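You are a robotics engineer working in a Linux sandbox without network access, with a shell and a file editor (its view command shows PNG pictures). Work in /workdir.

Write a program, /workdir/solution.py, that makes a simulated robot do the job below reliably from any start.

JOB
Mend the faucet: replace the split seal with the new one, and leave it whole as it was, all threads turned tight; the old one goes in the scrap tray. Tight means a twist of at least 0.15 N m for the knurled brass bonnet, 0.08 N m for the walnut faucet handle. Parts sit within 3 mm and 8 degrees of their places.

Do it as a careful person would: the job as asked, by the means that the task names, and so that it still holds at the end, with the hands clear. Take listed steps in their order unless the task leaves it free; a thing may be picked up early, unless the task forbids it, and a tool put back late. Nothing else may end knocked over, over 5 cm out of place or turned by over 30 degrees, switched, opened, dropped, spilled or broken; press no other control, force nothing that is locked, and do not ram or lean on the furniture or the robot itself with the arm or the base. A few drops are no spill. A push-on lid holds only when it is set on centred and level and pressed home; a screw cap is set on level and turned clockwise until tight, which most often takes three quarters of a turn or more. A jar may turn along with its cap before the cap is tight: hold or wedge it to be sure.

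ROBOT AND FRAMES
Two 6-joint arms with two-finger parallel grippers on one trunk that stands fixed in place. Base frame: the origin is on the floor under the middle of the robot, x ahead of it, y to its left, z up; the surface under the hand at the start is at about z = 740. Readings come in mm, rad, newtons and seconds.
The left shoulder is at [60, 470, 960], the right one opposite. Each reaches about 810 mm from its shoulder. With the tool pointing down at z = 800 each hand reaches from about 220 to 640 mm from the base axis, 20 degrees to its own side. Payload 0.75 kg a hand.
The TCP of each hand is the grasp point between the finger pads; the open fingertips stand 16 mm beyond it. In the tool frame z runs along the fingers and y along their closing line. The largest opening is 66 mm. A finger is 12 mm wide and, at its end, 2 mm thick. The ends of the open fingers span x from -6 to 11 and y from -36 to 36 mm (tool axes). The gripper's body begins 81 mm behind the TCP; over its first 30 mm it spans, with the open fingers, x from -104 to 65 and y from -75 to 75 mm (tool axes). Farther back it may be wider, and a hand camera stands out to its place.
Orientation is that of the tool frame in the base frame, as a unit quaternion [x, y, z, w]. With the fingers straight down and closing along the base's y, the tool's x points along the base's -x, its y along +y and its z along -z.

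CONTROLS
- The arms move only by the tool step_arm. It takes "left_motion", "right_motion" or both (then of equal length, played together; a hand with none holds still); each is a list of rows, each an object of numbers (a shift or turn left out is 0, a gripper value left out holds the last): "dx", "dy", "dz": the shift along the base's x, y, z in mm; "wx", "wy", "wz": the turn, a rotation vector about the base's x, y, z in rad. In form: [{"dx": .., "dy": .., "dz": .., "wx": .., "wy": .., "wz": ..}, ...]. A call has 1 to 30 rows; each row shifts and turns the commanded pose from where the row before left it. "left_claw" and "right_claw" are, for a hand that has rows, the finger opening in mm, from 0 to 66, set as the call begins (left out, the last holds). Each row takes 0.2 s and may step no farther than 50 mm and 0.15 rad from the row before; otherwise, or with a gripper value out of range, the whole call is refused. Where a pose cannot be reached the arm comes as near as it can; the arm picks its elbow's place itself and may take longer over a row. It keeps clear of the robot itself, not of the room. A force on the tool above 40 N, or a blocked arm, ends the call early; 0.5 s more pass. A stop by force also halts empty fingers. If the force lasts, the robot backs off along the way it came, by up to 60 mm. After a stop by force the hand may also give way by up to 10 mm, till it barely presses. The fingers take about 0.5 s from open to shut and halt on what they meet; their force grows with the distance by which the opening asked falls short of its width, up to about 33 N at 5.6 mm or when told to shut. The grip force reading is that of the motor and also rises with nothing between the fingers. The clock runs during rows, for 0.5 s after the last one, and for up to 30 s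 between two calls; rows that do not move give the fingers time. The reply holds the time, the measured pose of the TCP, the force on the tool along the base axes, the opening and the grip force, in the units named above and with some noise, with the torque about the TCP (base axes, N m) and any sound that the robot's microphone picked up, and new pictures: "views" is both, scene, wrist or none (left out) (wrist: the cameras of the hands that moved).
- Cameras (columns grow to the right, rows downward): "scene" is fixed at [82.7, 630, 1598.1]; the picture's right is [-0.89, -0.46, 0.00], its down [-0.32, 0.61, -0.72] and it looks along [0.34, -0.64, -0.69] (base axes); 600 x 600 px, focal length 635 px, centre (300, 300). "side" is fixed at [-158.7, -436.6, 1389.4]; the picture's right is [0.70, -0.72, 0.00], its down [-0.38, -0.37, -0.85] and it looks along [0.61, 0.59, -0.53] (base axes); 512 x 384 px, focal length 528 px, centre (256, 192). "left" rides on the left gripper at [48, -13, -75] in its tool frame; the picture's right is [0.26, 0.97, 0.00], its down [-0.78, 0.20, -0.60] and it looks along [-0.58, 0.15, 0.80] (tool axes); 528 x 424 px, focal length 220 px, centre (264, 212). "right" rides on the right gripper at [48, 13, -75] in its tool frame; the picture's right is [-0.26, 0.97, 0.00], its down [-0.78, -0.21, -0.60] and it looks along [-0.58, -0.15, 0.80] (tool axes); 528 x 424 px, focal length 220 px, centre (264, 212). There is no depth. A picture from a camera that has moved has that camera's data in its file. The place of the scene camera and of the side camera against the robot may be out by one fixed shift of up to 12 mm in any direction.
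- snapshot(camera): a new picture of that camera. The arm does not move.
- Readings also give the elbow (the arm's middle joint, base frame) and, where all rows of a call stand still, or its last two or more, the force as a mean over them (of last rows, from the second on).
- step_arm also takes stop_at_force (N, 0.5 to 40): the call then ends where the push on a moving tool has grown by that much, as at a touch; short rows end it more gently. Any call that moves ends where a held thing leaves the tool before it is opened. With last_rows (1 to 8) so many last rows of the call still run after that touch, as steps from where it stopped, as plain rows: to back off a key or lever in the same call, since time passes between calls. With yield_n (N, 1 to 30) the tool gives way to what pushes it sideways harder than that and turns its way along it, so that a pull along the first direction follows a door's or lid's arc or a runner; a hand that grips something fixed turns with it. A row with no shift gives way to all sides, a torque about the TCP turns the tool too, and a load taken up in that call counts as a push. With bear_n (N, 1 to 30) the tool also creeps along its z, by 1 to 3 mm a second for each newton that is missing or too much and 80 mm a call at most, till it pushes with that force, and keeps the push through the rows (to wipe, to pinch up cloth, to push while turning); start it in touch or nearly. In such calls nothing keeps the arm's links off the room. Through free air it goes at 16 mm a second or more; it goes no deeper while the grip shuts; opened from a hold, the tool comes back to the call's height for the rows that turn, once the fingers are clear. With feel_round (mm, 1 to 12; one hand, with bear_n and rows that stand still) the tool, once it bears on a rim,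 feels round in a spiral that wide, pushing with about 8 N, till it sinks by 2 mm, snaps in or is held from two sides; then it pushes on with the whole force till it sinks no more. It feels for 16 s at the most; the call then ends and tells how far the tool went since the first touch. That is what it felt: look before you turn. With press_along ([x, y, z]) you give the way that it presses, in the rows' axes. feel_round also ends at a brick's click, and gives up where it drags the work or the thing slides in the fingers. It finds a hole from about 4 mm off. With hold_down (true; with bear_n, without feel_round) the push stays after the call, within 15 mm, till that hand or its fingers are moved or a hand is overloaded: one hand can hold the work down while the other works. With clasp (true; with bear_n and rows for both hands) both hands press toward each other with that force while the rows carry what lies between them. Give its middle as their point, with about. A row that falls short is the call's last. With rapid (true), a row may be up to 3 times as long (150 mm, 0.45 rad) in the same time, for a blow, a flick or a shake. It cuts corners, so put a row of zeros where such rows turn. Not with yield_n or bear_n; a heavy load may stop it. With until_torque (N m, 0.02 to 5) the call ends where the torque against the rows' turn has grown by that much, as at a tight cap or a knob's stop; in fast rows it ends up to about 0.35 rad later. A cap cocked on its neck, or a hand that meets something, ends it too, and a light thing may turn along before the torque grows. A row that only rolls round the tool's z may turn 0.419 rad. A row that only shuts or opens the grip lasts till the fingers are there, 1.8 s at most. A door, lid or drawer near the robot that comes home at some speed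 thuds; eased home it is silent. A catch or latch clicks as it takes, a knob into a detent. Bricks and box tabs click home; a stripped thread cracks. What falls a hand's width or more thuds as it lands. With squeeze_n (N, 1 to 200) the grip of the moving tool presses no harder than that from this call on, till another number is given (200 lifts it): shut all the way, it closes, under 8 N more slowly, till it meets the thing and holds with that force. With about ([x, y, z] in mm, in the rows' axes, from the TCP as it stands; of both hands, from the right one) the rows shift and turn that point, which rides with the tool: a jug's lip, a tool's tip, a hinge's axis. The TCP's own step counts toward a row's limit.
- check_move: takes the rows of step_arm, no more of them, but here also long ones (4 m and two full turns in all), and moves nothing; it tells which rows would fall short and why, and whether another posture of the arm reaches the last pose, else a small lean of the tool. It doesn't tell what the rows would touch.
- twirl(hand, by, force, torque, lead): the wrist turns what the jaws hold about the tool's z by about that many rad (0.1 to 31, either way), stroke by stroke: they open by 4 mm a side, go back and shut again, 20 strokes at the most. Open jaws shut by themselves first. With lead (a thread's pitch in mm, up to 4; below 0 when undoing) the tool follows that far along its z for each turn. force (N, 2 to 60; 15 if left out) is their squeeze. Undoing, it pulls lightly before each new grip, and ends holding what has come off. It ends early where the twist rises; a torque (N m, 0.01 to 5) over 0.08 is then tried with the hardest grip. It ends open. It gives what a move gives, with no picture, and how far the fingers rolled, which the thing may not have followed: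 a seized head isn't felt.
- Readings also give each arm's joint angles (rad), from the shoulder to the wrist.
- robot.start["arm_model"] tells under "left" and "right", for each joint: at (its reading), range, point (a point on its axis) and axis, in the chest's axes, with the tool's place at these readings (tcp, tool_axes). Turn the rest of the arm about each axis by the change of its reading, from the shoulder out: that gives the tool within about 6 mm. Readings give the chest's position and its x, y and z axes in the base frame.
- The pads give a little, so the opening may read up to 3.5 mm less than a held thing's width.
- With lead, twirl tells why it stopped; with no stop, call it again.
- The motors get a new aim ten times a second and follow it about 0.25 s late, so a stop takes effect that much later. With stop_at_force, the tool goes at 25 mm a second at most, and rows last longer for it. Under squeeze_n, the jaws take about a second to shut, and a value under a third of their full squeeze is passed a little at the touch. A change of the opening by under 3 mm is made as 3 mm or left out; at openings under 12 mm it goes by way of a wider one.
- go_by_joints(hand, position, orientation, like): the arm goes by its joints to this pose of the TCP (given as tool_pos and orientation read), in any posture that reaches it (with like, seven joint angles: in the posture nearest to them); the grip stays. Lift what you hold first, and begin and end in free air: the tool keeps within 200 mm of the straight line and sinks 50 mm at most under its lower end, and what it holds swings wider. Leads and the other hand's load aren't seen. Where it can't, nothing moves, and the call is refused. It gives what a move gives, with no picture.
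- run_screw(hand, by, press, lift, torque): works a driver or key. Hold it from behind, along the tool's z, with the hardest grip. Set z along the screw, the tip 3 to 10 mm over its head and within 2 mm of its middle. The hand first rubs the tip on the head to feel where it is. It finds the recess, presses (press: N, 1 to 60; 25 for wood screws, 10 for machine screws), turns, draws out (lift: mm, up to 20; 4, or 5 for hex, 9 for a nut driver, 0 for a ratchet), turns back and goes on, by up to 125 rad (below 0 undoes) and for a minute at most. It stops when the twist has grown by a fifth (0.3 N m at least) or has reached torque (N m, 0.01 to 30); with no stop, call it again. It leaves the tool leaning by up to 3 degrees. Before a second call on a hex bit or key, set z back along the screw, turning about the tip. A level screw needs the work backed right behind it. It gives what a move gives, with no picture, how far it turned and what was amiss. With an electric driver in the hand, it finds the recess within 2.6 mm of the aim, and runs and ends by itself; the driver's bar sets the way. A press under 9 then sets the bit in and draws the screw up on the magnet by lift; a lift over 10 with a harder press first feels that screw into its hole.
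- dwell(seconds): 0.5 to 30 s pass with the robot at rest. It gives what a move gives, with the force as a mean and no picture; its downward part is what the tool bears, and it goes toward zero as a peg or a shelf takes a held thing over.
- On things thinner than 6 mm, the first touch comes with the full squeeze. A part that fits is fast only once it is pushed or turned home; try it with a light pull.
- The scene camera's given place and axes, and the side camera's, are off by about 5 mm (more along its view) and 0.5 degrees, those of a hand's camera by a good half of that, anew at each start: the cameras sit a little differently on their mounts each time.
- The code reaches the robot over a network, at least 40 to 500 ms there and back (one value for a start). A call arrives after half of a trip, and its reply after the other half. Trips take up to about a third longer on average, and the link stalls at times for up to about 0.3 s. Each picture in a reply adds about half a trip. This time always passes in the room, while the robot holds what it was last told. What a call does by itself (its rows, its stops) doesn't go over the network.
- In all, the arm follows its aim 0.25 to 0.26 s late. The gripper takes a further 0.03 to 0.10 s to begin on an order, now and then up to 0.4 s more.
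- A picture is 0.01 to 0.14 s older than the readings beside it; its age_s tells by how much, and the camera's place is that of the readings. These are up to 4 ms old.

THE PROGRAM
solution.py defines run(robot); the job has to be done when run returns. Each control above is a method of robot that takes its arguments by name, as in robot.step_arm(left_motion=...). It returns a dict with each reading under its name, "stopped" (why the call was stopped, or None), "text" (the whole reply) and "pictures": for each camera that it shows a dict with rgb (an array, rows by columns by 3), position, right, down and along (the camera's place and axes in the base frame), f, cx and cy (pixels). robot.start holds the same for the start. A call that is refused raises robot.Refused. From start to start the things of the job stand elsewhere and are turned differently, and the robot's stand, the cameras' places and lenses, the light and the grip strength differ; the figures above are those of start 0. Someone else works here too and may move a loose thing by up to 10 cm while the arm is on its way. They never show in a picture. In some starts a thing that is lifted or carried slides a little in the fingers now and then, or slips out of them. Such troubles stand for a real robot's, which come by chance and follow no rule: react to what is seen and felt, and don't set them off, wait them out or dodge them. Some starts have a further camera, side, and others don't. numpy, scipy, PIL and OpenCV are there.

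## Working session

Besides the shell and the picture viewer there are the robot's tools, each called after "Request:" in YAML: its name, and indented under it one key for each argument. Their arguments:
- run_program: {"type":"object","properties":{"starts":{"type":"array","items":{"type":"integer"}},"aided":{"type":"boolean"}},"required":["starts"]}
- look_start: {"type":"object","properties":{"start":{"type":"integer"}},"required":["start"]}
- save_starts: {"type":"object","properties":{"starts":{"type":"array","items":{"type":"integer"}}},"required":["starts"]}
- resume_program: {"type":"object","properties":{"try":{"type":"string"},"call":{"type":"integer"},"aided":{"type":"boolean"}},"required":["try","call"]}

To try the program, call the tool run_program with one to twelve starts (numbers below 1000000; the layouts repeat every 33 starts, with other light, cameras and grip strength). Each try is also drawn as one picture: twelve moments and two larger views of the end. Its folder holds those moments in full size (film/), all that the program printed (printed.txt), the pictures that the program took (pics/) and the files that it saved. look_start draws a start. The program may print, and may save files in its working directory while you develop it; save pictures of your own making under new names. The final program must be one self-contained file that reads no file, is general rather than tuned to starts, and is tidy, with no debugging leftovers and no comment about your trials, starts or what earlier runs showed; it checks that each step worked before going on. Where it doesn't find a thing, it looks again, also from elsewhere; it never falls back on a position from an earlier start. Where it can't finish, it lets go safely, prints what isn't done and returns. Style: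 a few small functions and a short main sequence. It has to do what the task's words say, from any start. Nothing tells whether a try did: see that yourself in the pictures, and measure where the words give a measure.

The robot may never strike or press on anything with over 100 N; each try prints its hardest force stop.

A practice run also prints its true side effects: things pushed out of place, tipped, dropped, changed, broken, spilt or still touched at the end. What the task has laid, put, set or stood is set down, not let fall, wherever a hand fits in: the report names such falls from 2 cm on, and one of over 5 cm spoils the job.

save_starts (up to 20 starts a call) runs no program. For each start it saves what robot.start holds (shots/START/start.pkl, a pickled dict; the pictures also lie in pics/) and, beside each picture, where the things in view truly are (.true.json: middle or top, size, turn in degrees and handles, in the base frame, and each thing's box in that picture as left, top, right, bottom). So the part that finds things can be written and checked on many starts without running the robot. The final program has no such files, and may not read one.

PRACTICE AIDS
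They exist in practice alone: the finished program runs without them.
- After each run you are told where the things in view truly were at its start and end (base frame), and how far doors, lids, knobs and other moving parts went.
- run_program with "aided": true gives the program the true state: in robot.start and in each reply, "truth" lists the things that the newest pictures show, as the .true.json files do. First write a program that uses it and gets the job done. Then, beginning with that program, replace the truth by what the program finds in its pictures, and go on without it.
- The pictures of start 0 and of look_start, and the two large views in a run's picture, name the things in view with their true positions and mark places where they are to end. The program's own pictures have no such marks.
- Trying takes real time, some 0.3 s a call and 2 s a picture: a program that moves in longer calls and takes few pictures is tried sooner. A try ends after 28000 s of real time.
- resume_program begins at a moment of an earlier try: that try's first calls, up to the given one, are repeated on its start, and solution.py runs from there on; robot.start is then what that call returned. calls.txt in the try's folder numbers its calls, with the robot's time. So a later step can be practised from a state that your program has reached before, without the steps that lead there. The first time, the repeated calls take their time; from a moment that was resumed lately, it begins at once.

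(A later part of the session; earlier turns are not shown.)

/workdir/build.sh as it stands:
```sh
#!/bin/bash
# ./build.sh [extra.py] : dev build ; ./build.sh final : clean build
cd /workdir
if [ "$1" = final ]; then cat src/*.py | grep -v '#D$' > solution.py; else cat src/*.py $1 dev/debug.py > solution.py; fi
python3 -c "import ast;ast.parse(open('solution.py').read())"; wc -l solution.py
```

```bash
cd /workdir && cat src/70_main* dev/debug.py dev/e12.py dev/f.sh dev/nt.sh; cat dev/mock.py
```

```text
# ---------------------------------------------------------------- the steps of the job

def survey(job):
    """Find the faucet, the tray and the new seal."""
    tag('survey') #D
    job.right.jump([250, -400, 304, 0, 0])
    job.left.jump([280, 170, 324, 0.3, 0])
    first = find_faucet(job.left, job.right)
    views = calibrate(job.left) + [first]
    job.table = Table(views, job.left.shoulder())
    for T in job.table.finds(views, NEW_SEAL)[:1]:
        job.table.places[NEW_SEAL] = T


def mounting_tilts(job, part):
    tilt = stance(job.left, part)[0]
    return [tilt] if part.torque else [tilt, tilt + 0.1, tilt + 0.2]


def park(job, part):
    """Take a part off the faucet and stand it on the table."""
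    if part in job.table.stem:
        take_off(job, part)
    if job.arm.held is part:
        set_down(job, job.left, mounting_tilts(job, part))
    locate(job, part)


def discard(job, part):
    """Take a part off the faucet and lay it in the tray."""
    table = job.table
    if table.tray is None:
        table.tray = seek(job, "tray", find_tray)
    place = table.tray[:3, 3]
    reached = plan(job.left, ways_to_take(job.left, part, table.tray, ANY_TILT[:8]), table.obstacles(but=part), part.opening)
    fetch(job, part, job.left if reached else job.right, ANY_TILT)
    tag('discard') #D

    def still_there(view):
        blue, wood = [from_above(view, image, TRAY_FLOOR)[near(place, 30)].mean() for image in (likeness(view, BLUE), is_wood(tones(view)))]
        note('blue', blue, wood, 'truly', true_at('scrap tray')) #D
        seen = find_tray([view]) if job.arm.pose()[2] > 80 else table.tray
        table.tray = seen if blue > 0.3 and wood < 0.03 or seen is not table.tray else None
        return table.tray is not None and norm(table.tray[:3, 3] - place) < 18
    lower(job, place, np.subtract(ANY_TILT, job.arm.upright), still_there)
    if not table.tray_cells(-4)[near(part.middle(locate(job, part)), 5)].all():
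        raise Trouble("the %s does not lie in the tray" % part.name)


def mount(job, part):
    """Put a part on the faucet, turn it tight if it has a thread, and see that it sits at its place."""
    arm, stem = job.left, job.table.stem
    if part in stem:
        reach_for(job, part)
        grip_on_stem(job, part, 0)
    else:
        fetch(job, part, arm, mounting_tilts(job, part))
        if not put_on(job, part):
            set_down(job, arm, mounting_tilts(job, part))
            job.table.lose(part, arm.pose()[:3])
            raise Trouble("the %s does not go down the stem" % part.name)
    if part.torque:
        slide(arm, stem[part], 7)
        tighten(job, part)
    elif slide(arm, part.seat + 2.5, 9, 4):
        slide(arm, part.seat - 3, 9)
        stem[part] = part.seat
    let_go(arm, part.opening)
    tag('on ' + part.name) #D
    see_on_stem(job, part)
    if stem[part] > part.seat + 1.5:
        raise Trouble("the %s does not sit at its place" % part.name)


def regroup(job):
    """After a step went wrong: note a part that has slipped out, and free the fingers if they hold none."""
    arm = job.arm
    if arm.held and not arm.held.fills(arm.width):
        if norm(arm.pose()[:2]) < 6:
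            job.table.stem[arm.held] = arm.held.seat + THREAD * bool(arm.held.torque)
        else:
            job.table.lose(arm.held, arm.pose()[:3])
        arm.held = None
    if not arm.held:
        let_go(arm, max(arm.width + 12, 38) if arm.width < 36 else arm.width, 30)


def persist(job, step, part, tries=8):
    for attempt in range(tries):
        try:
            if attempt:
                regroup(job)
            return step(job, part)
        except Trouble as trouble:
            print("Trying again:", trouble)
            note('TROUBLE', trouble, 'truly', true_at(part)) #D
    raise Trouble("giving up on the " + part.name)


def withdraw(job):
    """Set down what a hand still holds, and take the hands clear."""
    for step in (regroup, lambda _: job.arm.held and set_down(job, job.arm, ANY_TILT), rest):
        try:
            step(job)
        except Trouble as trouble:
            print("While withdrawing:", trouble)


STEPS = [(park, HANDLE), (park, BONNET), (park, RING), (discard, OLD_SEAL),
         (mount, NEW_SEAL), (mount, RING), (mount, BONNET), (mount, HANDLE)]


def run(robot):
    job, steps = Job(robot), list(STEPS)
    try:
        survey(job)
        while steps:
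            persist(job, *steps[0])
            steps.pop(0)
        print("The faucet is mended.")
    except Trouble as trouble:
        note('GAVE UP', _tb.format_exc()) #D
        print("Stopped: %s. Not done: %s." % (trouble, ", ".join(step.__name__ + " the " + part.name for step, part in steps)))
    if job.table:
        withdraw(job)


import pickle as _pk, time as _tm, traceback as _tb
np.set_printoptions(precision=1, suppress=True, linewidth=250)
_NOTES, _VIEWS, TRUTH, _STATE = [], [], {}, {'calls': 0, 'tag': '', 'F0': None, 'time': 0}
_NAMES = {HANDLE: 'walnut faucet handle', BONNET: 'knurled brass bonnet', RING: 'white friction ring', OLD_SEAL: 'split seal', NEW_SEAL: 'new seal'}
def true_at(part):
    t = TRUTH.get(_NAMES.get(part, part))
    if t is None or _STATE['F0'] is None: return None
    return str(np.r_[t['centre'][:2], t['foot_top_z'][0]] - _STATE['F0']) + ('' if not t['tilt'] else ' tilt %s' % t['tilt']) + ('' if t['call'] >= _STATE['calls'] - 1 else ' (old)')
def note(*a):
    _NOTES.append('%d ' % _STATE['calls'] + ' '.join(('%.2f' % x if isinstance(x, (float, np.floating)) else str(x)) for x in a))
def tag(t):
    _STATE['tag'] = t; note('##', t, 't=%.0f' % _STATE['time'])
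def keep(arm, view):
    note('view', len(_VIEWS), _STATE['tag'])
    _VIEWS.append(dict(view=view, tag=_STATE['tag'], hand=arm.hand, tool=arm.tool(view.q), truth=dict(TRUTH), call=_STATE['calls'], F0=_STATE['F0'], point=np.array(arm.point), upright=arm.upright, held=arm.held and arm.held.name, focal=view.focal))
class Proxy:
    def __init__(s, robot):
        s._r, s.start, s.Refused = robot, robot.start, robot.Refused; s._see(robot.start)
    def _see(s, r):
        _STATE['time'] = r.get('time_s', _STATE['time'])
        for t in r.get('truth') or []:
            old = TRUTH.get(t['name'])
            if old and 'centre' in t and t['name'] in ('scrap tray', 'peg board') and norm(np.subtract(old['centre'], t['centre'])) > 2: note('MOVED', t['name'], old['centre'], t['centre'])
            TRUTH[t['name']] = dict(t, call=_STATE['calls'])
        if _STATE['F0'] is None and _NAMES[HANDLE] in TRUTH: _STATE['F0'] = np.array([*TRUTH[_NAMES[HANDLE]]['centre'][:2], 740])
        heard = [l for l in r.get('text', '').split('\n') if 'sound' in l or 'hear' in l]
        if heard: note('SOUND', heard)
    def __getattr__(s, name):
        def call(**kw):
            r = getattr(s._r, name)(**kw); _STATE['calls'] += 1; s._see(r); return r
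        return call
_run = run
def run(robot):
    t0 = _tm.process_time()
    try: _run(Proxy(robot))
    except Exception: note(_tb.format_exc()); print(_tb.format_exc()[-600:])
    tag('end')
    open('notes.txt', 'w').write('\n'.join(_NOTES) + '\n')
    for v in _VIEWS:
        w = v.pop('view'); v.update(rgb=w.rgb.astype('u1'), pose=w.pose, q=w.q, width=w.width)
    _pk.dump(_VIEWS, open('views.pkl', 'wb'))
    print('cpu %.0f s, %d views' % (_tm.process_time() - t0, len(_VIEWS)))

# injected slip-outs, to practise the recovery
_travel, _survey, _DROP = travel, survey, {}
def survey(job):
    s = job.left.robot.start
    _DROP['rnd'] = rnd = np.random.default_rng(int(s['pictures']['left']['rgb'].sum()))
    _DROP['todo'] = {p: int(rnd.integers(2) if p is not HANDLE else 0) for p in (HANDLE, BONNET, RING, OLD_SEAL, NEW_SEAL) if rnd.random() < (0.7 if p.torque else 0.35)}
    _survey(job)
def travel(job, pose):
    arm, todo = job.arm, _DROP.get('todo', {})
    here = arm.pose(arm.goal)
    if arm.held in todo and norm((pose - here)[:2]) > 60:
        todo[arm.held] -= 1
        if todo[arm.held] < 0:
            del todo[arm.held]
            share = _DROP['rnd'].uniform(0.45, 1.0)
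            share = share if norm(here[:2]) < norm(pose[:2]) else 1 - share
            mid = here + share * (pose - here); mid[2] = 162 if 0.02 < share < 0.98 else 110
            _travel(job, within_reach(arm, mid))
            arm.claw(arm.held.opening); arm.claw(0)
            note('DROPPED', arm.held.name, 'at', arm.pose())
            raise Trouble('INJECTED drop of the ' + arm.held.name)
    _travel(job, pose)
#!/bin/bash
sed -n "/$2/,\$p" runs/$1/notes.txt | grep "##\|TROUBLE\|STOP\|find \|DROPPED\|grip\|hold\|SHIFT\| set \|SOUND$4" | sed 's/| time.*//; s/; the commanded pose is now the measured one//; s/guess \[[^]]*\] //; s/way \[[^]]*\] //; s/dq \[[^]]*\] //; s/  */ /g; s/\[ /[/g' | cut -c1-160 | head -$3
#!/bin/bash
# dev/nt.sh run 'from' 'to' [extra grep -v]
sed -n "/## $2/,/## $3/p" runs/$1/notes.txt | grep -v "plate\|errors\|view ${4}" | sed 's/way \[[^]]*\] //; s/dq \[[^]]*\] //; s/  */ /g; s/\[ /[/g' | cut -c1-170
"""Kinematic dry run of the logic: no physics, no vision."""
import core,time,traceback,os
from core import *
LOG=[]
core.tag=lambda t: LOG.append(t)
def note(*a):
    if a[0] in('TROUBLE',): LOG.append('!!'+str(a[1]))
    if len(sys.argv)==2 and a[0] in('move','TROUBLE'): print(a[:3], traceback.format_exc()[-700:] if a[0]=='TROUBLE' else '')
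    if a[0]=='stance': LOG.append('%.2f'%a[1])
core.note=note
class R:
    class Refused(Exception): pass
    def __init__(s,i): s.start=pickle.load(open(f'/workdir/shots/{i}/start.pkl','rb'))
def play(s,aims,**o):
    s.aim=aims[-1]; s.q=s.goal; s.stopped=None; W['rows']+=len(aims)+3; W['calls']+=1
    c=o.get(s.hand+'_claw')
    if c is not None: s.width=c or (30 if W['opening']>45 else 18); W['opening']=c
    s.twist=0; s.push=0
    if 'until_torque' in o: s.stopped='t'; W['t']=1
    elif W.get('t'): s.twist=1; W['t']=0
    p=s.pose()
    if W.get('job') and W['job'].table:
        for q in aims:
            pts=carry(s.tool(q),hand_points(38)); 
            if pts[:,2].min()<-14: LOG.append('LOW')
Arm.play=play
Arm.swing=lambda s,aim:play(s,[aim])
class V:
    def __init__(s,a): s.q=a.q
Arm.look=lambda s:V(s)
def find_faucet(l,r):
    for a in(l,r): a.base=frame(np.eye(3),-W['F0'])
core.find_faucet=find_faucet
core.learn_from=lambda a,v:a.plate_views.append(v)
def ff(a,v): a.finger_view=1
core.fit_fingers=ff; core.fit_errors=lambda a:None
V.pose=None
def rect(t,m=0): return (np.abs((CELLS-(np.array(t['centre'])-W['F0']))@turn([0,0,np.radians(t['yaw'])]))[...,:2]<np.array(t['size'][:2])/2+m).all(-1)
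def tray(v): t=W['th']['scrap tray']; return frame(turn([0,0,np.radians(t['yaw'])]),[*(np.array(t['centre'])-W['F0'])[:2],4])
core.find_tray=tray
def add(s,views):
    if not s.votes.any():
        th=W['th']; B=CELLS+W['F0']; s.votes[:]=1
        things=[t for t in th.values() if 'centre' in t]
        s.votes[(B[...,0]<min(230,th['new seal']['centre'][0]-30))|(B[...,1]<min(th['scrap tray']['centre'][1]-85,th['new seal']['centre'][1]-30,-180))]=0
        s.votes[rect(th['scrap tray'],4)]=0
        if 'peg board' in th: s.votes[rect(th['peg board'],4)]=-1
        s.votes[(CELLS[...,0]>max(110,th['new seal']['centre'][0]-W['F0'][0]+70))&(abs(CELLS[...,1]-40)<210)&~rect(th['scrap tray'],40)]=-1
    return views
Table.add=add
def find(s,views,part,any_way=False):
    if part in W['fallen']: s.places[part]=W['fallen'][part]
    if part not in s.places:
        if part is NEW_SEAL and not s.lost.get(part): s.places[part]=frame(np.eye(3),(np.array(W['th']['new seal']['centre'])-W['F0'])*[1,1,0])
        else: s.places[part]=W['left'][part]
    return s.places[part]
_lg=let_go
def lg(arm,opening,lift=48):
    if arm.held:
        p=arm.pose(); lean=p[4]-arm.upright; part=arm.held; W['fallen'].pop(part,None)
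        if abs(lean)<=part.lean+.02: W['left'][part]=frame(np.eye(3),p[:3]*[1,1,0])
        else:
            R=turn([0,0,arm.bearing(p)+p[3]])@turn([0,-np.sign(lean)*(np.pi/2-part.slope),0]); W['left'][part]=frame(R,np.r_[p[:2],part.depth(np.pi/2-part.slope)]); W['fallen'][part]=W['left'][part]
        if abs(lean)>.02 or abs(arm.upright)>.8: LOG.append('leave %s %s lean %.2f tilt %.2f'%(part.name,arm.hand[0],lean,p[4]))
    _lg(arm,opening,lift)
core.let_go=lg
_sd=set_down
def sd(job,*a):
    part=job.arm.held
    if part.name==os.environ.get('DROP') and not W.get('dropped'):
        W['dropped']=1; rnd=np.random.default_rng(W['i']); bare=job.table.bare()&~job.table.tray_cells(30)
        gap=ndimage.distance_transform_edt(bare)*CELL; c=CELLS[(gap>part.height/2+5)&near(np.zeros(2),220)]; c=c[rnd.integers(len(c))]
        T=part.rests(c)[rnd.integers(1,9)]; W['fallen'][part]=T; job.arm.width=0; LOG.append('leave DROP %s ax %s'%(c[:2],T[:2,2])); raise Trouble('dropped')
    _sd(job,*a)
core.set_down=sd
Table.finds=lambda s,v,p,any_way=False:[find(s,v,p)]
Table.fit=lambda s,v,p,pl,any_way:(1,find(s,v,p))
Table.confirm=lambda s,v,p:(s.places.pop(p),s.lost.update({p:[0]}) if p in W['left'] else 0,find(s,v,p),s.lost.update({p:[]}),0)[-1]
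core.check_hold=lambda a:a.look()
core.see_on_stem=lambda j,p:0
core.from_above=lambda v,im,h:np.ones(PLATE.shape)*im
core.is_wood=lambda t:np.bool_(not [l for l in LOG if l[:2] not in ('le','LO')][-1].startswith('discard')); core.tones=lambda v:0; core.likeness=lambda v,c:1
_J=Job.__init__
def init(s,r): _J(s,r); W['job']=s
Job.__init__=init
core.print=lambda *a:LOG.append('!!'+str(a[0])) if 'Stopped' in a[0] else None
for i in map(int,sys.argv[1:]) if sys.argv[1:] else range(33):
    th=truth(i); th.setdefault('scrap tray',dict(centre=th['scrap']['top'],size=[120,90],yaw=th['scrap']['yaw'])); W=dict(th=th,F0=np.array([*th[NAMES[HANDLE]]['centre'][:2],740]),rows=0,calls=0,opening=0,fallen={},left={},i=i); LOG.clear(); t0=time.time()
    try: run(R(i))
    except Exception: LOG.append(traceback.format_exc()[-300:])
    short=[l for l in LOG if l[:2] in('!!','le') and l not in('set handle','set bonnet','set friction ring') or '\n' in l]
    print(i,W['F0'][:2],W['calls'],'%.0fs'%(time.time()-t0),' | '.join(short[1:]))
```

```bash
cd /workdir && (timeout 560 python3 dev/mock.py 0 3 5 7 13 17 29 30 > /tmp/m1.txt 2>&1 & DROP=bonnet timeout 560 python3 dev/mock.py 0 3 5 7 13 17 29 30 > /tmp/m2.txt 2>&1; wait); cut -c1-260 /tmp/m1.txt; echo; cut -c1-330 /tmp/m2.txt
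```

```text
0 [470. 110.] 365 4s 
3 [370.  60.] 377 5s 
5 [470.  60.] 455 4s 
7 [420. 110.] 402 5s 
13 [420. 110.] 377 4s 
17 [470.  60.] 454 4s 
29 [370.  60.] 377 6s 
30 [420.  10.] 454 6s 

0 [470. 110.] 387 4s !!dropped | leave split seal l lean 0.25 tilt 0.25
3 [370.  60.] 399 5s !!dropped
5 [470.  60.] 477 4s !!dropped
7 [420. 110.] 424 5s !!dropped
13 [420. 110.] 399 4s !!dropped
17 [470.  60.] 476 5s !!dropped
29 [370.  60.] 399 6s !!dropped
30 [420.  10.] 476 7s !!dropped | leave split seal r lean -0.12 tilt 0.38
```

```bash
cd /workdir && ./build.sh
```

```text
1525 solution.py
```

Request:
run_program:
  starts: [65,66,67,68,69,70,71,72,73,74,75,76]
  aided: true

```text
start 65: the program ran to its end; ended at 1006 s after 592 calls; force stops 0; side effects: none; picture: runs/030_start65/film.png
truly, at the start (base frame, mm): new seal middle [334.0, -135.0, 744.0], turned -165.0 degrees; knurled brass bonnet middle [470.0, 160.0, 845.0], turned -90.0 degrees; walnut faucet handle middle [470.0, 160.0, 908.0], turned -90.0 degrees; scrap top [320.0, 146.0, 744.0], turned -95.0 degrees; scrap tray middle [320.0, 146.0, 753.0], turned -95.0 degrees; peg board middle [410.0, 442.0, 751.0], turned -70.0 degrees
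truly, at the end (base frame, mm): new seal middle [470.0, 160.0, 845.0], turned -150.0 degrees; knurled brass bonnet middle [470.0, 160.0, 846.0], turned -178.0 degrees; walnut faucet handle middle [470.0, 160.0, 908.0], turned -177.0 degrees; split seal middle [320.0, 142.0, 748.0], turned -57.0 degrees; scrap top [321.0, 145.0, 744.0], turned -95.0 degrees; peg board middle [410.0, 442.0, 751.0], turned -70.0 degrees; scrap tray middle [321.0, 145.0, 753.0], turned -95.0 degrees
The faucet is mended.
cpu 37 s, 67 views

start 66: the program ran to its end; ended at 1167 s after 678 calls; force stops 0; side effects: none; picture: runs/030_start66/film.png
truly, at the start (base frame, mm): new seal middle [318.0, -73.0, 744.0], turned 6.0 degrees; knurled brass bonnet middle [470.0, 110.0, 845.0], turned -90.0 degrees; walnut faucet handle middle [470.0, 110.0, 908.0], turned -90.0 degrees; scrap top [451.0, -19.0, 744.0], turned 6.0 degrees; peg board middle [311.0, 241.0, 751.0], turned -100.0 degrees; scrap tray middle [451.0, -19.0, 753.0], turned 6.0 degrees
truly, at the end (base frame, mm): new seal middle [470.0, 110.0, 845.0], turned 22.0 degrees; knurled brass bonnet middle [470.0, 110.0, 846.0], turned 57.0 degrees; walnut faucet handle middle [470.0, 110.0, 909.0], turned -78.0 degrees; split seal middle [455.0, -19.0, 748.0], turned 13.0 degrees; scrap top [452.0, -19.0, 744.0], turned 6.0 degrees; peg board middle [311.0, 241.0, 751.0], turned -100.0 degrees
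The faucet is mended.
cpu 39 s, 67 views

start 67: the program ran to its end; ended at 1027 s after 635 calls; force stops 0; side effects: none; picture: runs/030_start67/film.png
truly, at the start (base frame, mm): new seal middle [325.0, -98.0, 744.0], turned -137.0 degrees; knurled brass bonnet middle [420.0, 110.0, 845.0], turned -90.0 degrees; walnut faucet handle middle [420.0, 110.0, 908.0], turned -90.0 degrees; scrap top [449.0, -130.0, 744.0], turned 75.0 degrees; scrap tray middle [449.0, -130.0, 753.0], turned 75.0 degrees; peg board middle [336.0, 338.0, 751.0], turned -56.0 degrees
truly, at the end (base frame, mm): new seal middle [420.0, 110.0, 845.0], turned -142.0 degrees; knurled brass bonnet middle [420.0, 110.0, 846.0], turned -5.0 degrees; walnut faucet handle middle [420.0, 110.0, 908.0], turned -178.0 degrees; scrap top [449.0, -129.0, 744.0], turned 75.0 degrees; peg board middle [336.0, 338.0, 751.0], turned -56.0 degrees
Trying again: the new seal is not where it was
The faucet is mended.
cpu 41 s, 71 views

start 68: the program ran to its end; ended at 1067 s after 633 calls; force stops 0; side effects: none; picture: runs/030_start68/film.png
truly, at the start (base frame, mm): new seal middle [396.0, -78.0, 744.0], turned -167.0 degrees; knurled brass bonnet middle [370.0, 60.0, 845.0], turned -90.0 degrees; walnut faucet handle middle [370.0, 60.0, 908.0], turned -90.0 degrees; scrap top [357.0, -187.0, 744.0], turned -20.0 degrees; scrap tray middle [357.0, -187.0, 753.0], turned -20.0 degrees; peg board middle [318.0, 272.0, 751.0], turned -57.0 degrees; leaflet middle [589.0, 88.0, 873.0], turned -93.0 degrees
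truly, at the end (base frame, mm): new seal middle [369.0, 60.0, 845.0], turned 172.0 degrees; knurled brass bonnet middle [370.0, 60.0, 846.0], turned -166.0 degrees; walnut faucet handle middle [370.0, 60.0, 908.0], turned -180.0 degrees; split seal middle [360.0, -198.0, 748.0], turned -46.0 degrees; scrap top [357.0, -187.0, 744.0], turned -20.0 degrees; peg board middle [318.0, 272.0, 751.0], turned -57.0 degrees; scrap tray middle [357.0, -187.0, 753.0], turned -20.0 degrees
The faucet is mended.
cpu 39 s, 73 views

start 69: the program ran to its end; ended at 960 s after 623 calls; force stops 0; side effects: none; picture: runs/030_start69/film.png
truly, at the start (base frame, mm): new seal middle [279.0, -37.0, 744.0], turned -103.0 degrees; knurled brass bonnet middle [370.0, 60.0, 845.0], turned -90.0 degrees; walnut faucet handle middle [370.0, 60.0, 908.0], turned -90.0 degrees; scrap top [371.0, -173.0, 744.0], turned 35.0 degrees; scrap tray middle [371.0, -173.0, 753.0], turned 35.0 degrees; leaflet middle [585.0, 152.0, 873.0], turned -86.0 degrees; peg board middle [328.0, 342.0, 751.0], turned -110.0 degrees
truly, at the end (base frame, mm): new seal middle [370.0, 59.0, 845.0], turned -129.0 degrees; knurled brass bonnet middle [370.0, 60.0, 846.0], turned -151.0 degrees; walnut faucet handle middle [370.0, 60.0, 908.0], turned -164.0 degrees; split seal middle [376.0, -180.0, 748.0], turned 79.0 degrees; scrap top [371.0, -173.0, 744.0], turned 35.0 degrees; peg board middle [328.0, 342.0, 751.0], turned -110.0 degrees; scrap tray middle [371.0, -173.0, 753.0], turned 35.0 degrees
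The faucet is mended.
cpu 37 s, 67 views

start 70: the program ran to its end; ended at 1549 s after 909 calls; force stops 0; side effects: none; picture: runs/030_start70/film.png
truly, at the start (base frame, mm): new seal middle [357.0, -34.0, 744.0], turned 86.0 degrees; knurled brass bonnet middle [470.0, 60.0, 845.0], turned -90.0 degrees; walnut faucet handle middle [470.0, 60.0, 908.0], turned -90.0 degrees; scrap top [526.0, -136.0, 744.0], turned -131.0 degrees; peg board middle [414.0, 261.0, 751.0], turned -62.0 degrees; scrap tray middle [526.0, -136.0, 753.0], turned -131.0 degrees
truly, at the end (base frame, mm): new seal middle [471.0, 60.0, 845.0], turned -3.0 degrees; knurled brass bonnet middle [470.0, 60.0, 846.0], turned -88.0 degrees; walnut faucet handle middle [470.0, 60.0, 908.0], turned -106.0 degrees; split seal middle [533.0, -142.0, 748.0], turned -98.0 degrees; scrap top [526.0, -135.0, 744.0], turned -131.0 degrees; peg board middle [414.0, 261.0, 751.0], turned -62.0 degrees
Trying again: the new seal is not where it was
The faucet is mended.
cpu 46 s, 77 views

start 71: the program ran to its end; ended at 1345 s after 910 calls; force stops 0; side effects: none; picture: runs/030_start71/film.png
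truly, at the start (base frame, mm): new seal middle [318.0, -31.0, 744.0], turned -159.0 degrees; knurled brass bonnet middle [470.0, 60.0, 845.0], turned -90.0 degrees; walnut faucet handle middle [470.0, 60.0, 908.0], turned -90.0 degrees; scrap top [487.0, -87.0, 744.0], turned -75.0 degrees; scrap tray middle [487.0, -87.0, 753.0], turned -75.0 degrees; peg board middle [442.0, 291.0, 751.0], turned -110.0 degrees
truly, at the end (base frame, mm): new seal middle [470.0, 61.0, 844.0], turned -151.0 degrees; knurled brass bonnet middle [470.0, 60.0, 846.0], turned -48.0 degrees; walnut faucet handle middle [470.0, 60.0, 908.0], turned -90.0 degrees; split seal middle [493.0, -95.0, 748.0], turned -25.0 degrees; scrap top [487.0, -86.0, 744.0], turned -75.0 degrees; peg board middle [442.0, 291.0, 751.0], turned -110.0 degrees
Trying again: the left arm was stopped (stopped in row 3 (left hand): the held thing left the tool; the commanded pose is now the measured one)
Trying again: the left arm was stopped (stopped in row 3 (left hand): the held thing left the tool; the commanded pose is now the measured one)
The faucet is mended.
cpu 63 s, 78 views

start 72: the program ran to its end; ended at 1122 s after 636 calls; force stops 0; side effects: none; picture: runs/030_start72/film.png
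truly, at the start (base frame, mm): new seal middle [278.0, -106.0, 744.0], turned -47.0 degrees; knurled brass bonnet middle [370.0, 60.0, 845.0], turned -90.0 degrees; walnut faucet handle middle [370.0, 60.0, 908.0], turned -90.0 degrees; scrap top [385.0, -91.0, 744.0], turned 134.0 degrees; scrap tray middle [385.0, -91.0, 753.0], turned 134.0 degrees; peg board middle [313.0, 290.0, 751.0], turned -118.0 degrees
truly, at the end (base frame, mm): knurled brass bonnet middle [370.0, 60.0, 846.0], turned -133.0 degrees; walnut faucet handle middle [370.0, 60.0, 908.0], turned -165.0 degrees; split seal middle [380.0, -86.0, 748.0], turned -134.0 degrees; scrap top [385.0, -91.0, 744.0], turned 134.0 degrees; peg board middle [313.0, 290.0, 751.0], turned -118.0 degrees
The faucet is mended.
cpu 41 s, 73 views

start 73: the program ran to its end; ended at 1051 s after 651 calls; force stops 0; side effects: none; picture: runs/030_start73/film.png
truly, at the start (base frame, mm): new seal middle [520.0, 38.0, 744.0], turned -139.0 degrees; knurled brass bonnet middle [420.0, 110.0, 845.0], turned -90.0 degrees; walnut faucet handle middle [420.0, 110.0, 908.0], turned -90.0 degrees; scrap top [422.0, -133.0, 744.0], turned -109.0 degrees; scrap tray middle [422.0, -133.0, 753.0], turned -109.0 degrees; peg board middle [385.0, 352.0, 751.0], turned -73.0 degrees
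truly, at the end (base frame, mm): knurled brass bonnet middle [420.0, 110.0, 846.0], turned -13.0 degrees; walnut faucet handle middle [420.0, 110.0, 908.0], turned -178.0 degrees; scrap top [423.0, -132.0, 744.0], turned -109.0 degrees; peg board middle [385.0, 352.0, 751.0], turned -73.0 degrees; scrap tray middle [423.0, -132.0, 753.0], turned -109.0 degrees
The faucet is mended.
cpu 41 s, 73 views

start 74: the program ran to its end; ended at 1070 s after 627 calls; force stops 0; side effects: none; picture: runs/030_start74/film.png
truly, at the start (base frame, mm): new seal middle [362.0, -53.0, 744.0], turned -179.0 degrees; knurled brass bonnet middle [470.0, 160.0, 845.0], turned -90.0 degrees; walnut faucet handle middle [470.0, 160.0, 908.0], turned -90.0 degrees; scrap top [450.0, 18.0, 744.0], turned -176.0 degrees; peg board middle [300.0, 384.0, 751.0], turned -91.0 degrees; scrap tray middle [450.0, 18.0, 753.0], turned -176.0 degrees
truly, at the end (base frame, mm): new seal middle [471.0, 160.0, 845.0], turned -140.0 degrees; knurled brass bonnet middle [470.0, 160.0, 846.0], turned -176.0 degrees; walnut faucet handle middle [470.0, 160.0, 908.0], turned -165.0 degrees; split seal middle [443.0, 17.0, 748.0], turned -138.0 degrees; scrap top [440.0, 19.0, 744.0], turned -176.0 degrees; peg board middle [300.0, 384.0, 751.0], turned -91.0 degrees
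The faucet is mended.
cpu 37 s, 66 views

start 75: the program ran to its end; ended at 960 s after 571 calls; force stops 0; side effects: none; picture: runs/030_start75/film.png
truly, at the start (base frame, mm): new seal middle [348.0, 183.0, 744.0], turned -139.0 degrees; knurled brass bonnet middle [470.0, 210.0, 845.0], turned -90.0 degrees; walnut faucet handle middle [470.0, 210.0, 908.0], turned -90.0 degrees; scrap top [392.0, 63.0, 744.0], turned -96.0 degrees; peg board middle [336.0, 393.0, 751.0], turned -68.0 degrees
truly, at the end (base frame, mm): new seal middle [470.0, 211.0, 845.0], turned -91.0 degrees; knurled brass bonnet middle [470.0, 210.0, 846.0], turned -159.0 degrees; walnut faucet handle middle [470.0, 210.0, 908.0], turned -164.0 degrees; split seal middle [390.0, 63.0, 748.0], turned -68.0 degrees; scrap top [392.0, 63.0, 744.0], turned -96.0 degrees; peg board middle [336.0, 393.0, 751.0], turned -68.0 degrees
The faucet is mended.
cpu 33 s, 54 views

start 76: the program ran to its end; ended at 1195 s after 648 calls; force stops 0; side effects: none; picture: runs/030_start76/film.png
truly, at the start (base frame, mm): new seal middle [223.0, -75.0, 744.0], turned 153.0 degrees; knurled brass bonnet middle [370.0, 60.0, 845.0], turned -90.0 degrees; walnut faucet handle middle [370.0, 60.0, 908.0], turned -90.0 degrees; scrap top [403.0, -183.0, 744.0], turned 106.0 degrees; scrap tray middle [403.0, -183.0, 753.0], turned 106.0 degrees
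truly, at the end (base frame, mm): knurled brass bonnet middle [370.0, 60.0, 846.0], turned -51.0 degrees; walnut faucet handle middle [370.0, 60.0, 908.0], turned 180.0 degrees; split seal middle [411.0, -196.0, 748.0], turned -105.0 degrees; scrap top [404.0, -182.0, 744.0], turned 106.0 degrees; peg board middle [318.0, 309.0, 751.0], turned -116.0 degrees; scrap tray middle [404.0, -182.0, 753.0], turned 106.0 degrees
The faucet is mended.
cpu 38 s, 67 views
```

```bash
cd /workdir; for s in 65 66 67 68 69 70 71 72 73 74 75 76; do echo "== $s"; grep "find split seal" runs/030_start$s/notes.txt | tail -1 | sed 's/  */ /g' | cut -c1-170; grep -B3 "## on bonnet\|## on handle" runs/030_start$s/notes.txt | grep -o "Fz.*" | head -0; awk '/## screw/{s=1} /## on /{if(s){print "   ", last}; s=0} s&&/ move /{match($0,/tw [-0-9.]+/); t=substr($0,RSTART+3,RLENGTH-3)+0; if(t>m)m=t; last="max twist " m} /## screw/{m=0}' runs/030_start$s/notes.txt; grep "on stem" runs/030_start$s/notes.txt | tail -4 | sed 's/  */ /g' | cut -c1-150; done; cat runs/030_start67/printed.txt | tail; ls runs/030_start67
```

```text
== 65
255 find split seal guess [-150. -16.] score 0.61 [-149.2 -18.1 8.5] axis [0. 0. 1.] truly [-150. -18. 4.]
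    max twist 0.44
    max twist 0.45
346 on stem new seal [65.6 66.2 64.5 38.8 36.1 32.2] [ -0.2 -0. 101.8] thought 100 truly [ -1. 0. 100.]
389 on stem friction ring [55. 56.9 55.6 45.1 36.9] [ -0.5 -0.3 112.2] thought 109 truly [ 0. -1. 109.]
496 on stem bonnet [53.6 55.1 52.1 36. ] [ 2. -0.8 92.6] thought 90.00 truly [ 0. 0. 90.]
588 on stem handle [53.5 52.3 38.6] [ -0.6 0.1 125.3] thought 126.00 truly [ 0. 0. 126.]
== 66
360 find split seal guess [ -18. -132.] score 0.64 [ -15. -129.8 8.5] axis [0. 0. 1.] truly [ -15. -129. 4.]
    max twist 0.43
    max twist 0.25
400 on stem new seal [64.1 63.6 60.5 41.1 33. 26.9] [ -0.2 -0.5 100.3] thought 100 truly [ 0. 0. 100.]
432 on stem friction ring [57.4 59.6 57.6 53. 41.6] [ -1.4 0.5 112.6] thought 109 truly [ 0. 0. 109.]
535 on stem bonnet [52. 53.1 50.2 44. ] [ 2. -0.9 93.1] thought 90.00 truly [ 0. 0. 90.]
674 on stem handle [48.8 47.7 38.1] [ 0.1 -0.9 125.7] thought 126.00 truly [ 0. 0. 127.]
== 67
309 find split seal guess [ 26. -244.] score 0.65 [ 27.3 -242. 8.5] axis [0. 0. 1.] truly [ 28. -241. 4.]
    max twist 0.42
    max twist 0.42
369 on stem new seal [65.6 65.7 65.2 41.5 34. 35.8] [ -0.5 0. 103.3] thought 100 truly [ 0. 0. 100.]
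406 on stem friction ring [62.7 62.3 51.3 51.4 42.5] [ -0. -0.5 107.5] thought 109 truly [ 0. 0. 109.]
526 on stem bonnet [54.3 54.5 49.9 41.8] [ 1.9 -1.2 92.3] thought 90.00 truly [ 0. 0. 90.]
631 on stem handle [59.5 61.1 58. ] [ -4.6 2. 126.8] thought 126.00 truly [ 0. 0. 126.]
== 68
289 find split seal guess [ -10. -256.] score 0.59 [ -10. -257.3 8.5] axis [0. 0. 1.] truly [ -10. -258. 4.]
    max twist 0.4
    max twist 0.43
357 on stem new seal [64.9 61.9 59.7 38.6 35.3 30.8] [-0.5 0.4 96. ] thought 100 truly [ -1. 0. 100.]
395 on stem friction ring [59.1 59.9 59.7 35.5 33.1] [ -0.5 0.7 111.8] thought 109 truly [ 0. 0. 109.]
519 on stem bonnet [52. 53.3 48.6 26.3] [ 1.9 -1.4 91.8] thought 90.00 truly [ 0. 0. 90.]
629 on stem handle [50.4 50.1 39.8] [ 0.5 -0.6 125.3] thought 126.00 truly [ 0. 0. 126.]
== 69
299 find split seal guess [ 6. -240.] score 0.61 [ 5.4 -240.6 8.5] axis [0. 0. 1.] truly [ 6. -240. 4.]
    max twist 0.42
    max twist 0.5
352 on stem new seal [65.1 67.3 61.8 57.6 35.6 33.5] [ -0.6 -0.2 102.8] thought 100 truly [ -1. 0. 100.]
402 on stem friction ring [54.7 56.5 47.4 46.8 43. ] [ -0.1 0.5 111.4] thought 109 truly [ 0. 0. 109.]
508 on stem bonnet [52.1 49.6 48.1 41.4] [ 0.6 -0.4 88.8] thought 90.00 truly [ 0. 0. 90.]
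619 on stem handle [56.2 54.3 40.5] [ 0.9 0.5 124.8] thought 126.04 truly [ 0. 0. 126.]
== 70
438 find split seal guess [ 62. -204.] score 0.64 [ 62.6 -202.5 8.5] axis [0. 0. 1.] truly [ 63. -202. 4.]
    max twist 0.36
    max twist 0.36
529 on stem new seal [63.8 63.4 61.5 39.3 36.8 22.7] [ 0.1 -0.4 100.4] thought 100 truly [ 1. 0. 100.]
573 on stem friction ring [59.5 60.6 60.1 48.5 42.4] [ -1.1 -0.1 111.8] thought 109 truly [ 0. -1. 109.]
735 on stem bonnet [55.3 55.1 51.7 39.7] [ 0.6 -0.1 89.8] thought 90.00 truly [ 0. 0. 90.]
905 on stem handle [62.9 61.3 35.9] [ 0.6 -0.6 125.7] thought 126.00 truly [ 0. 0. 126.]
== 71
431 find split seal guess [ 22. -156.] score 0.63 [ 23.6 -155. 8.5] axis [0. 0. 1.] truly [ 23. -155. 4.]
    max twist 0.39
    max twist 0.3
472 on stem new seal [67.7 67.1 64.5 42.1 31.5 23.9] [-0. 0.1 98.7] thought 100 truly [ 0. 1. 100.]
516 on stem friction ring [62.8 64.6 62.9 40.8 40.1] [ -1.3 -0.3 111.6] thought 109 truly [ 0. -1. 109.]
688 on stem bonnet [52.4 53.1 52.4 35. ] [ 1.9 0.2 94.1] thought 90.00 truly [ 0. 0. 90.]
906 on stem handle [60.8 63.8 43.2] [ 0.2 -0.3 126.7] thought 126.05 truly [ 0. 0. 126.]
== 72
309 find split seal guess [ 10. -148.] score 0.61 [ 10.5 -146.4 8.5] axis [0. 0. 1.] truly [ 10. -146. 4.]
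    max twist 0.5
    max twist 0.48
381 on stem new seal [66.6 64.9 63.2 40.2 43. 32.2] [-0. -0.4 99.1] thought 100 truly [ 0. 0. 100.]
423 on stem friction ring [62.1 65. 64.6 46.6 37.7] [ -0.9 0.9 111.9] thought 109 truly [ 0. 0. 109.]
528 on stem bonnet [49.7 49.2 46.2 40. ] [ 1. -0.2 88.7] thought 90.04 truly [ 0. 0. 90.]
632 on stem handle [53.8 53.6 41.4] [ 0.4 -0.3 123.9] thought 126.03 truly [ 0. 0. 126.]
== 73
333 find split seal guess [ 6. -248.] score 0.64 [ 8.4 -245.1 8.5] axis [0. 0. 1.] truly [ 8. -245. 4.]
    max twist 0.53
    max twist 0.46
407 on stem new seal [65.2 64.5 61.7 40.8 36.5 35.8] [-0.5 -0.3 98.2] thought 100 truly [ -1. 0. 100.]
439 on stem friction ring [59.2 58.8 51. 49.5 38.8] [ -0.7 -0.7 108.7] thought 109 truly [ 0. -1. 109.]
544 on stem bonnet [51.2 48.4 44.1 38.7] [ 0.9 0. 88.4] thought 90.01 truly [ 0. 0. 90.]
647 on stem handle [58.3 57.7 39. ] [ 0.5 0.3 124.8] thought 126.00 truly [ 0. 0. 126.]
== 74
255 find split seal guess [ -18. -144.] score 0.66 [ -26.7 -143.3 8.5] axis [0. 0. 1.] truly [ -27. -143. 4.]
    max twist 0.36
    max twist 0.32
337 on stem new seal [63.8 63.4 62. 38.2 38.6 29.6] [ 0.1 -0.6 98.6] thought 100 truly [ 1. 0. 100.]
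397 on stem friction ring [54.2 55.5 54.8 50.3 44. ] [ -1.1 0.2 112.8] thought 109 truly [ 0. -1. 109.]
505 on stem bonnet [54. 54.3 51.9 34.4] [ 1.6 -0.7 92.3] thought 90.00 truly [ 0. 0. 90.]
623 on stem handle [58.3 58.2 41.9] [ -0. -0.5 126.5] thought 126.02 truly [ 0. 0. 126.]
== 75
263 find split seal guess [ -78. -148.] score 0.60 [ -79. -147.2 8.5] axis [0. 0. 1.] truly [ -80. -147. 4.]
    max twist 0.48
    max twist 0.53
310 on stem new seal [64. 65.6 60.4 34.8 38.4 32.2] [ -0.2 0.1 101.1] thought 100 truly [ -1. 0. 100.]
357 on stem friction ring [54.9 55.8 51.8 51.7 43.1] [ -0. -0.4 110.7] thought 109 truly [ 0. -1. 109.]
466 on stem bonnet [50.2 51.6 48.7 42.4] [ 2.5 -0.3 93.3] thought 90.03 truly [ 0. 0. 90.]
567 on stem handle [50.5 48.7 45.6] [ 1.1 -0.1 126.6] thought 126.03 truly [ 0. 0. 126.]
== 76
319 find split seal guess [ 38. -256.] score 0.64 [ 40. -255.2 8.5] axis [0. 0. 1.] truly [ 41. -256. 4.]
    max twist 0.39
    max twist 0.31
360 on stem new seal [64.4 66.6 60.2 43.8 30.9 30. ] [ -0.8 -0. 100.8] thought 100 truly [ 0. -1. 100.]
413 on stem friction ring [58.4 60.9 45.7 44.5 41.8] [ -0.7 0.5 112.1] thought 109 truly [ 1. 0. 109.]
537 on stem bonnet [51.6 51.5 47.8 37.5] [-0.3 -0.7 89.4] thought 90.00 truly [ 0. 0. 90.]
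644 on stem handle [55.2 54.4 41.1] [ -0.8 -0.4 124.5] thought 126.00 truly [ 0. 0. 126.]
Trying again: the new seal is not where it was
The faucet is mended.
cpu 41 s, 71 views
calls.txt
film
film.png
notes.txt
pics
printed.txt
solution.py
views.pkl
```

View /workdir/runs/030_start73/film.png

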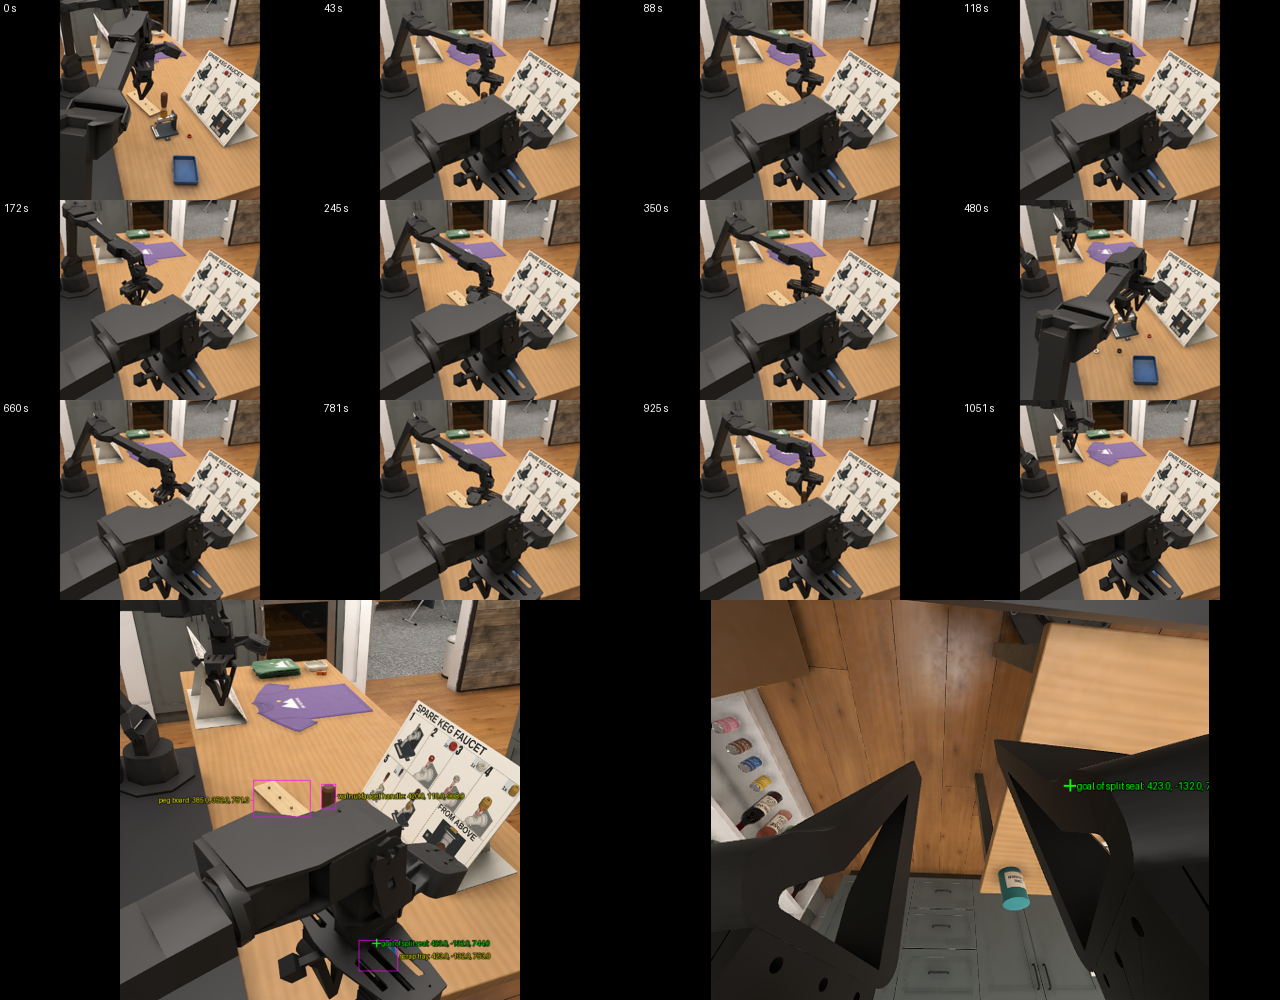

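```bash
cd /workdir && for s in 66 71 76; do echo "== $s"; sed -n '/## screw handle/,/## on handle/p' runs/030_start$s/notes.txt | grep " move \|STOP\|stroke" | sed 's/way \[[^]]*\] //; s/dq \[[^]]*\] //; s/| time.*//; s/  */ /g; s/\[ /[/g' | cut -c1-130 | tail -14; done; grep -l SOUND runs/030*/notes.txt; grep -h SOUND runs/030*/notes.txt | cut -c1-150
```

```text
== 66
651 move l [0. 0. 136. 1. 0.1] miss [0.1 -0.6 0.2] Fz -4.00 tw -0.01 w 49.80
656 move l [0. 0. 124.5 1. 0.1] miss [-0.4 0.2 -2.3] Fz 8.50 tw -0.00 w 29.60
657 move l [0. 0. 124. -1. 0.1] miss [-0.1 0.4 -2.2] Fz 0.70 tw 0.02 w 29.60
657 stroke handle 1.00 -1.00 height 126.47 truly [0. 0. 127.]
660 move l [0.1 -0.4 135.2 -1. 0.2] miss [1.4 -2. 3.1] Fz -6.50 tw 0.00 w 49.80
661 move l [0. 0. 135.5 1. 0.1] miss [1.3 -0.7 1.3] Fz 0.40 tw 0.01 w 49.80
666 move l [0. 0. 124. 1. 0.2] miss [-0.3 0.2 -2.5] Fz 4.70 tw -0.03 w 29.60
667 STOP stopped in row 17 (left hand): the torque grew by the amount asked; the commanded pose is now the measured one [0.1 -2.2 
667 move l [0. 0. 123.5 -1. 0.2] miss [-0.1 2.2 -2.1] way 0.50 Fz 7.30 tw -0.21 w 29.60
667 stroke handle 1.00 -0.88 height 126.00 truly [0. 0. 126.]
668 move l [0. 0. 126. -0.9 0.2] miss [0.1 2.4 0.4] Fz 3.50 tw 0.21 w 29.60
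669 move l [0. 0. 126. -1. 0.2] miss [0.2 1.6 0.3] Fz -0.60 tw 0.25 w 29.60
670 move l [-0. 0. 126. -1.1 0.2] miss [-0.3 0. 0.4] Fz -0.10 tw 0.22 w 29.60
673 move l [0.3 -0. 173.6 -1.1 0.2] miss [0.3 -0.7 1.7] Fz -6.10 tw 0.02 w 49.80
== 71
887 move l [0. 0. 123.6 -0.8 0.4] miss [-0.2 -0.2 -2.5] Fz 0.50 tw -0.02 w 29.70
887 stroke handle 0.81 -0.80 height 126.13 truly [0. 0. 127.]
890 move l [0.2 0.2 135.1 -0.8 0.3] miss [-0.3 0.4 1.2] Fz -3.80 tw 0.00 w 49.70
891 move l [0. 0. 135.1 0.8 0.3] miss [0.7 -0.8 1.2] Fz -3.70 tw -0.00 w 49.70
896 move l [0. 0. 123.6 0.8 0.4] miss [-0.1 0.1 -2.6] Fz 0.50 tw 0.06 w 29.70
897 STOP stopped in row 3 (left hand): the torque grew by the amount asked; the commanded pose is now the measured one [-0. 0.1 12
897 move l [0. 0. 123.2 -0.8 0.4] miss [0. -0.1 -3. ] way 0.50 Fz 0.00 tw -0.11 w 29.70
897 stroke handle 0.80 0.49 height 126.05 truly [0. 0. 127.]
898 move l [0. 0. 126. 0.4 0.4] miss [0.4 -0.2 -0.2] Fz -0.20 tw 0.19 w 29.70
899 move l [0. 0. 126. 0.4 0.4] miss [0.3 -0.3 0. ] Fz 3.00 tw 0.13 w 29.70
900 move l [0. 0. 126. 0.3 0.4] miss [0. -0.3 0.2] Fz 1.50 tw 0.21 w 29.70
901 move l [0. 0. 126. 0.2 0.4] miss [-0.7 0.5 -0. ] Fz 2.90 tw 0.28 w 29.70
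902 move l [-0. 0. 126. 0.1 0.4] miss [-1.7 1.5 0. ] Fz 3.70 tw 0.30 w 29.70
905 move l [1.7 -1.5 174. 0.2 0.4] miss [0.6 -2.7 5.2] Fz -6.50 tw -0.01 w 49.70
== 76
622 move l [0. 0. 123.8 -1.6 0. ] miss [0.5 0.1 -2.6] Fz 4.90 tw 0.04 w 29.70
622 stroke handle 1.60 -1.60 height 126.32 truly [0. 0. 127.]
625 move l [-0.5 -0.1 135.4 -1.6 0. ] miss [1. -1.2 0. ] Fz -4.60 tw 0.04 w 49.70
626 move l [0. 0. 135.3 1.6 0. ] miss [1.6 -1. 2. ] Fz 1.30 tw -0.02 w 49.70
634 move l [0. 0. 123.8 1.6 -0. ] miss [0.3 -0.4 -2.5] Fz 8.80 tw -0.02 w 29.70
635 STOP stopped in row 11 (left hand): the torque grew by the amount asked; the commanded pose is now the measured one [-0.2 0.4 
635 move l [0. 0. 123. -1.6 -0. ] miss [0.2 -0.4 -3.1] way 0.50 Fz -0.20 tw -0.13 w 29.70
635 stroke handle 1.60 0.29 height 126.00 truly [0. 0. 127.]
636 move l [0. 0. 126. 0.2 -0. ] miss [0. -0.3 0. ] Fz 2.60 tw 0.17 w 29.70
637 move l [0. 0. 126. 0.1 -0. ] miss [0. -0.2 0.1] Fz 5.40 tw 0.18 w 29.70
638 move l [0. 0. 126. 0.1 -0. ] miss [-0.1 -0.1 0.1] Fz 0.90 tw 0.20 w 29.70
639 move l [0. 0. 126. 0. -0.] miss [-0.6 0.9 0.3] Fz 6.80 tw 0.31 w 29.70
640 move l [-0. 0. 126. -0.1 -0. ] miss [-0.9 1.5 0. ] Fz 2.90 tw 0.28 w 29.70
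643 move l [0.9 -1.5 174. -0.1 0. ] miss [1.3 -1.6 6.4] Fz -5.50 tw 0.01 w 49.70
```

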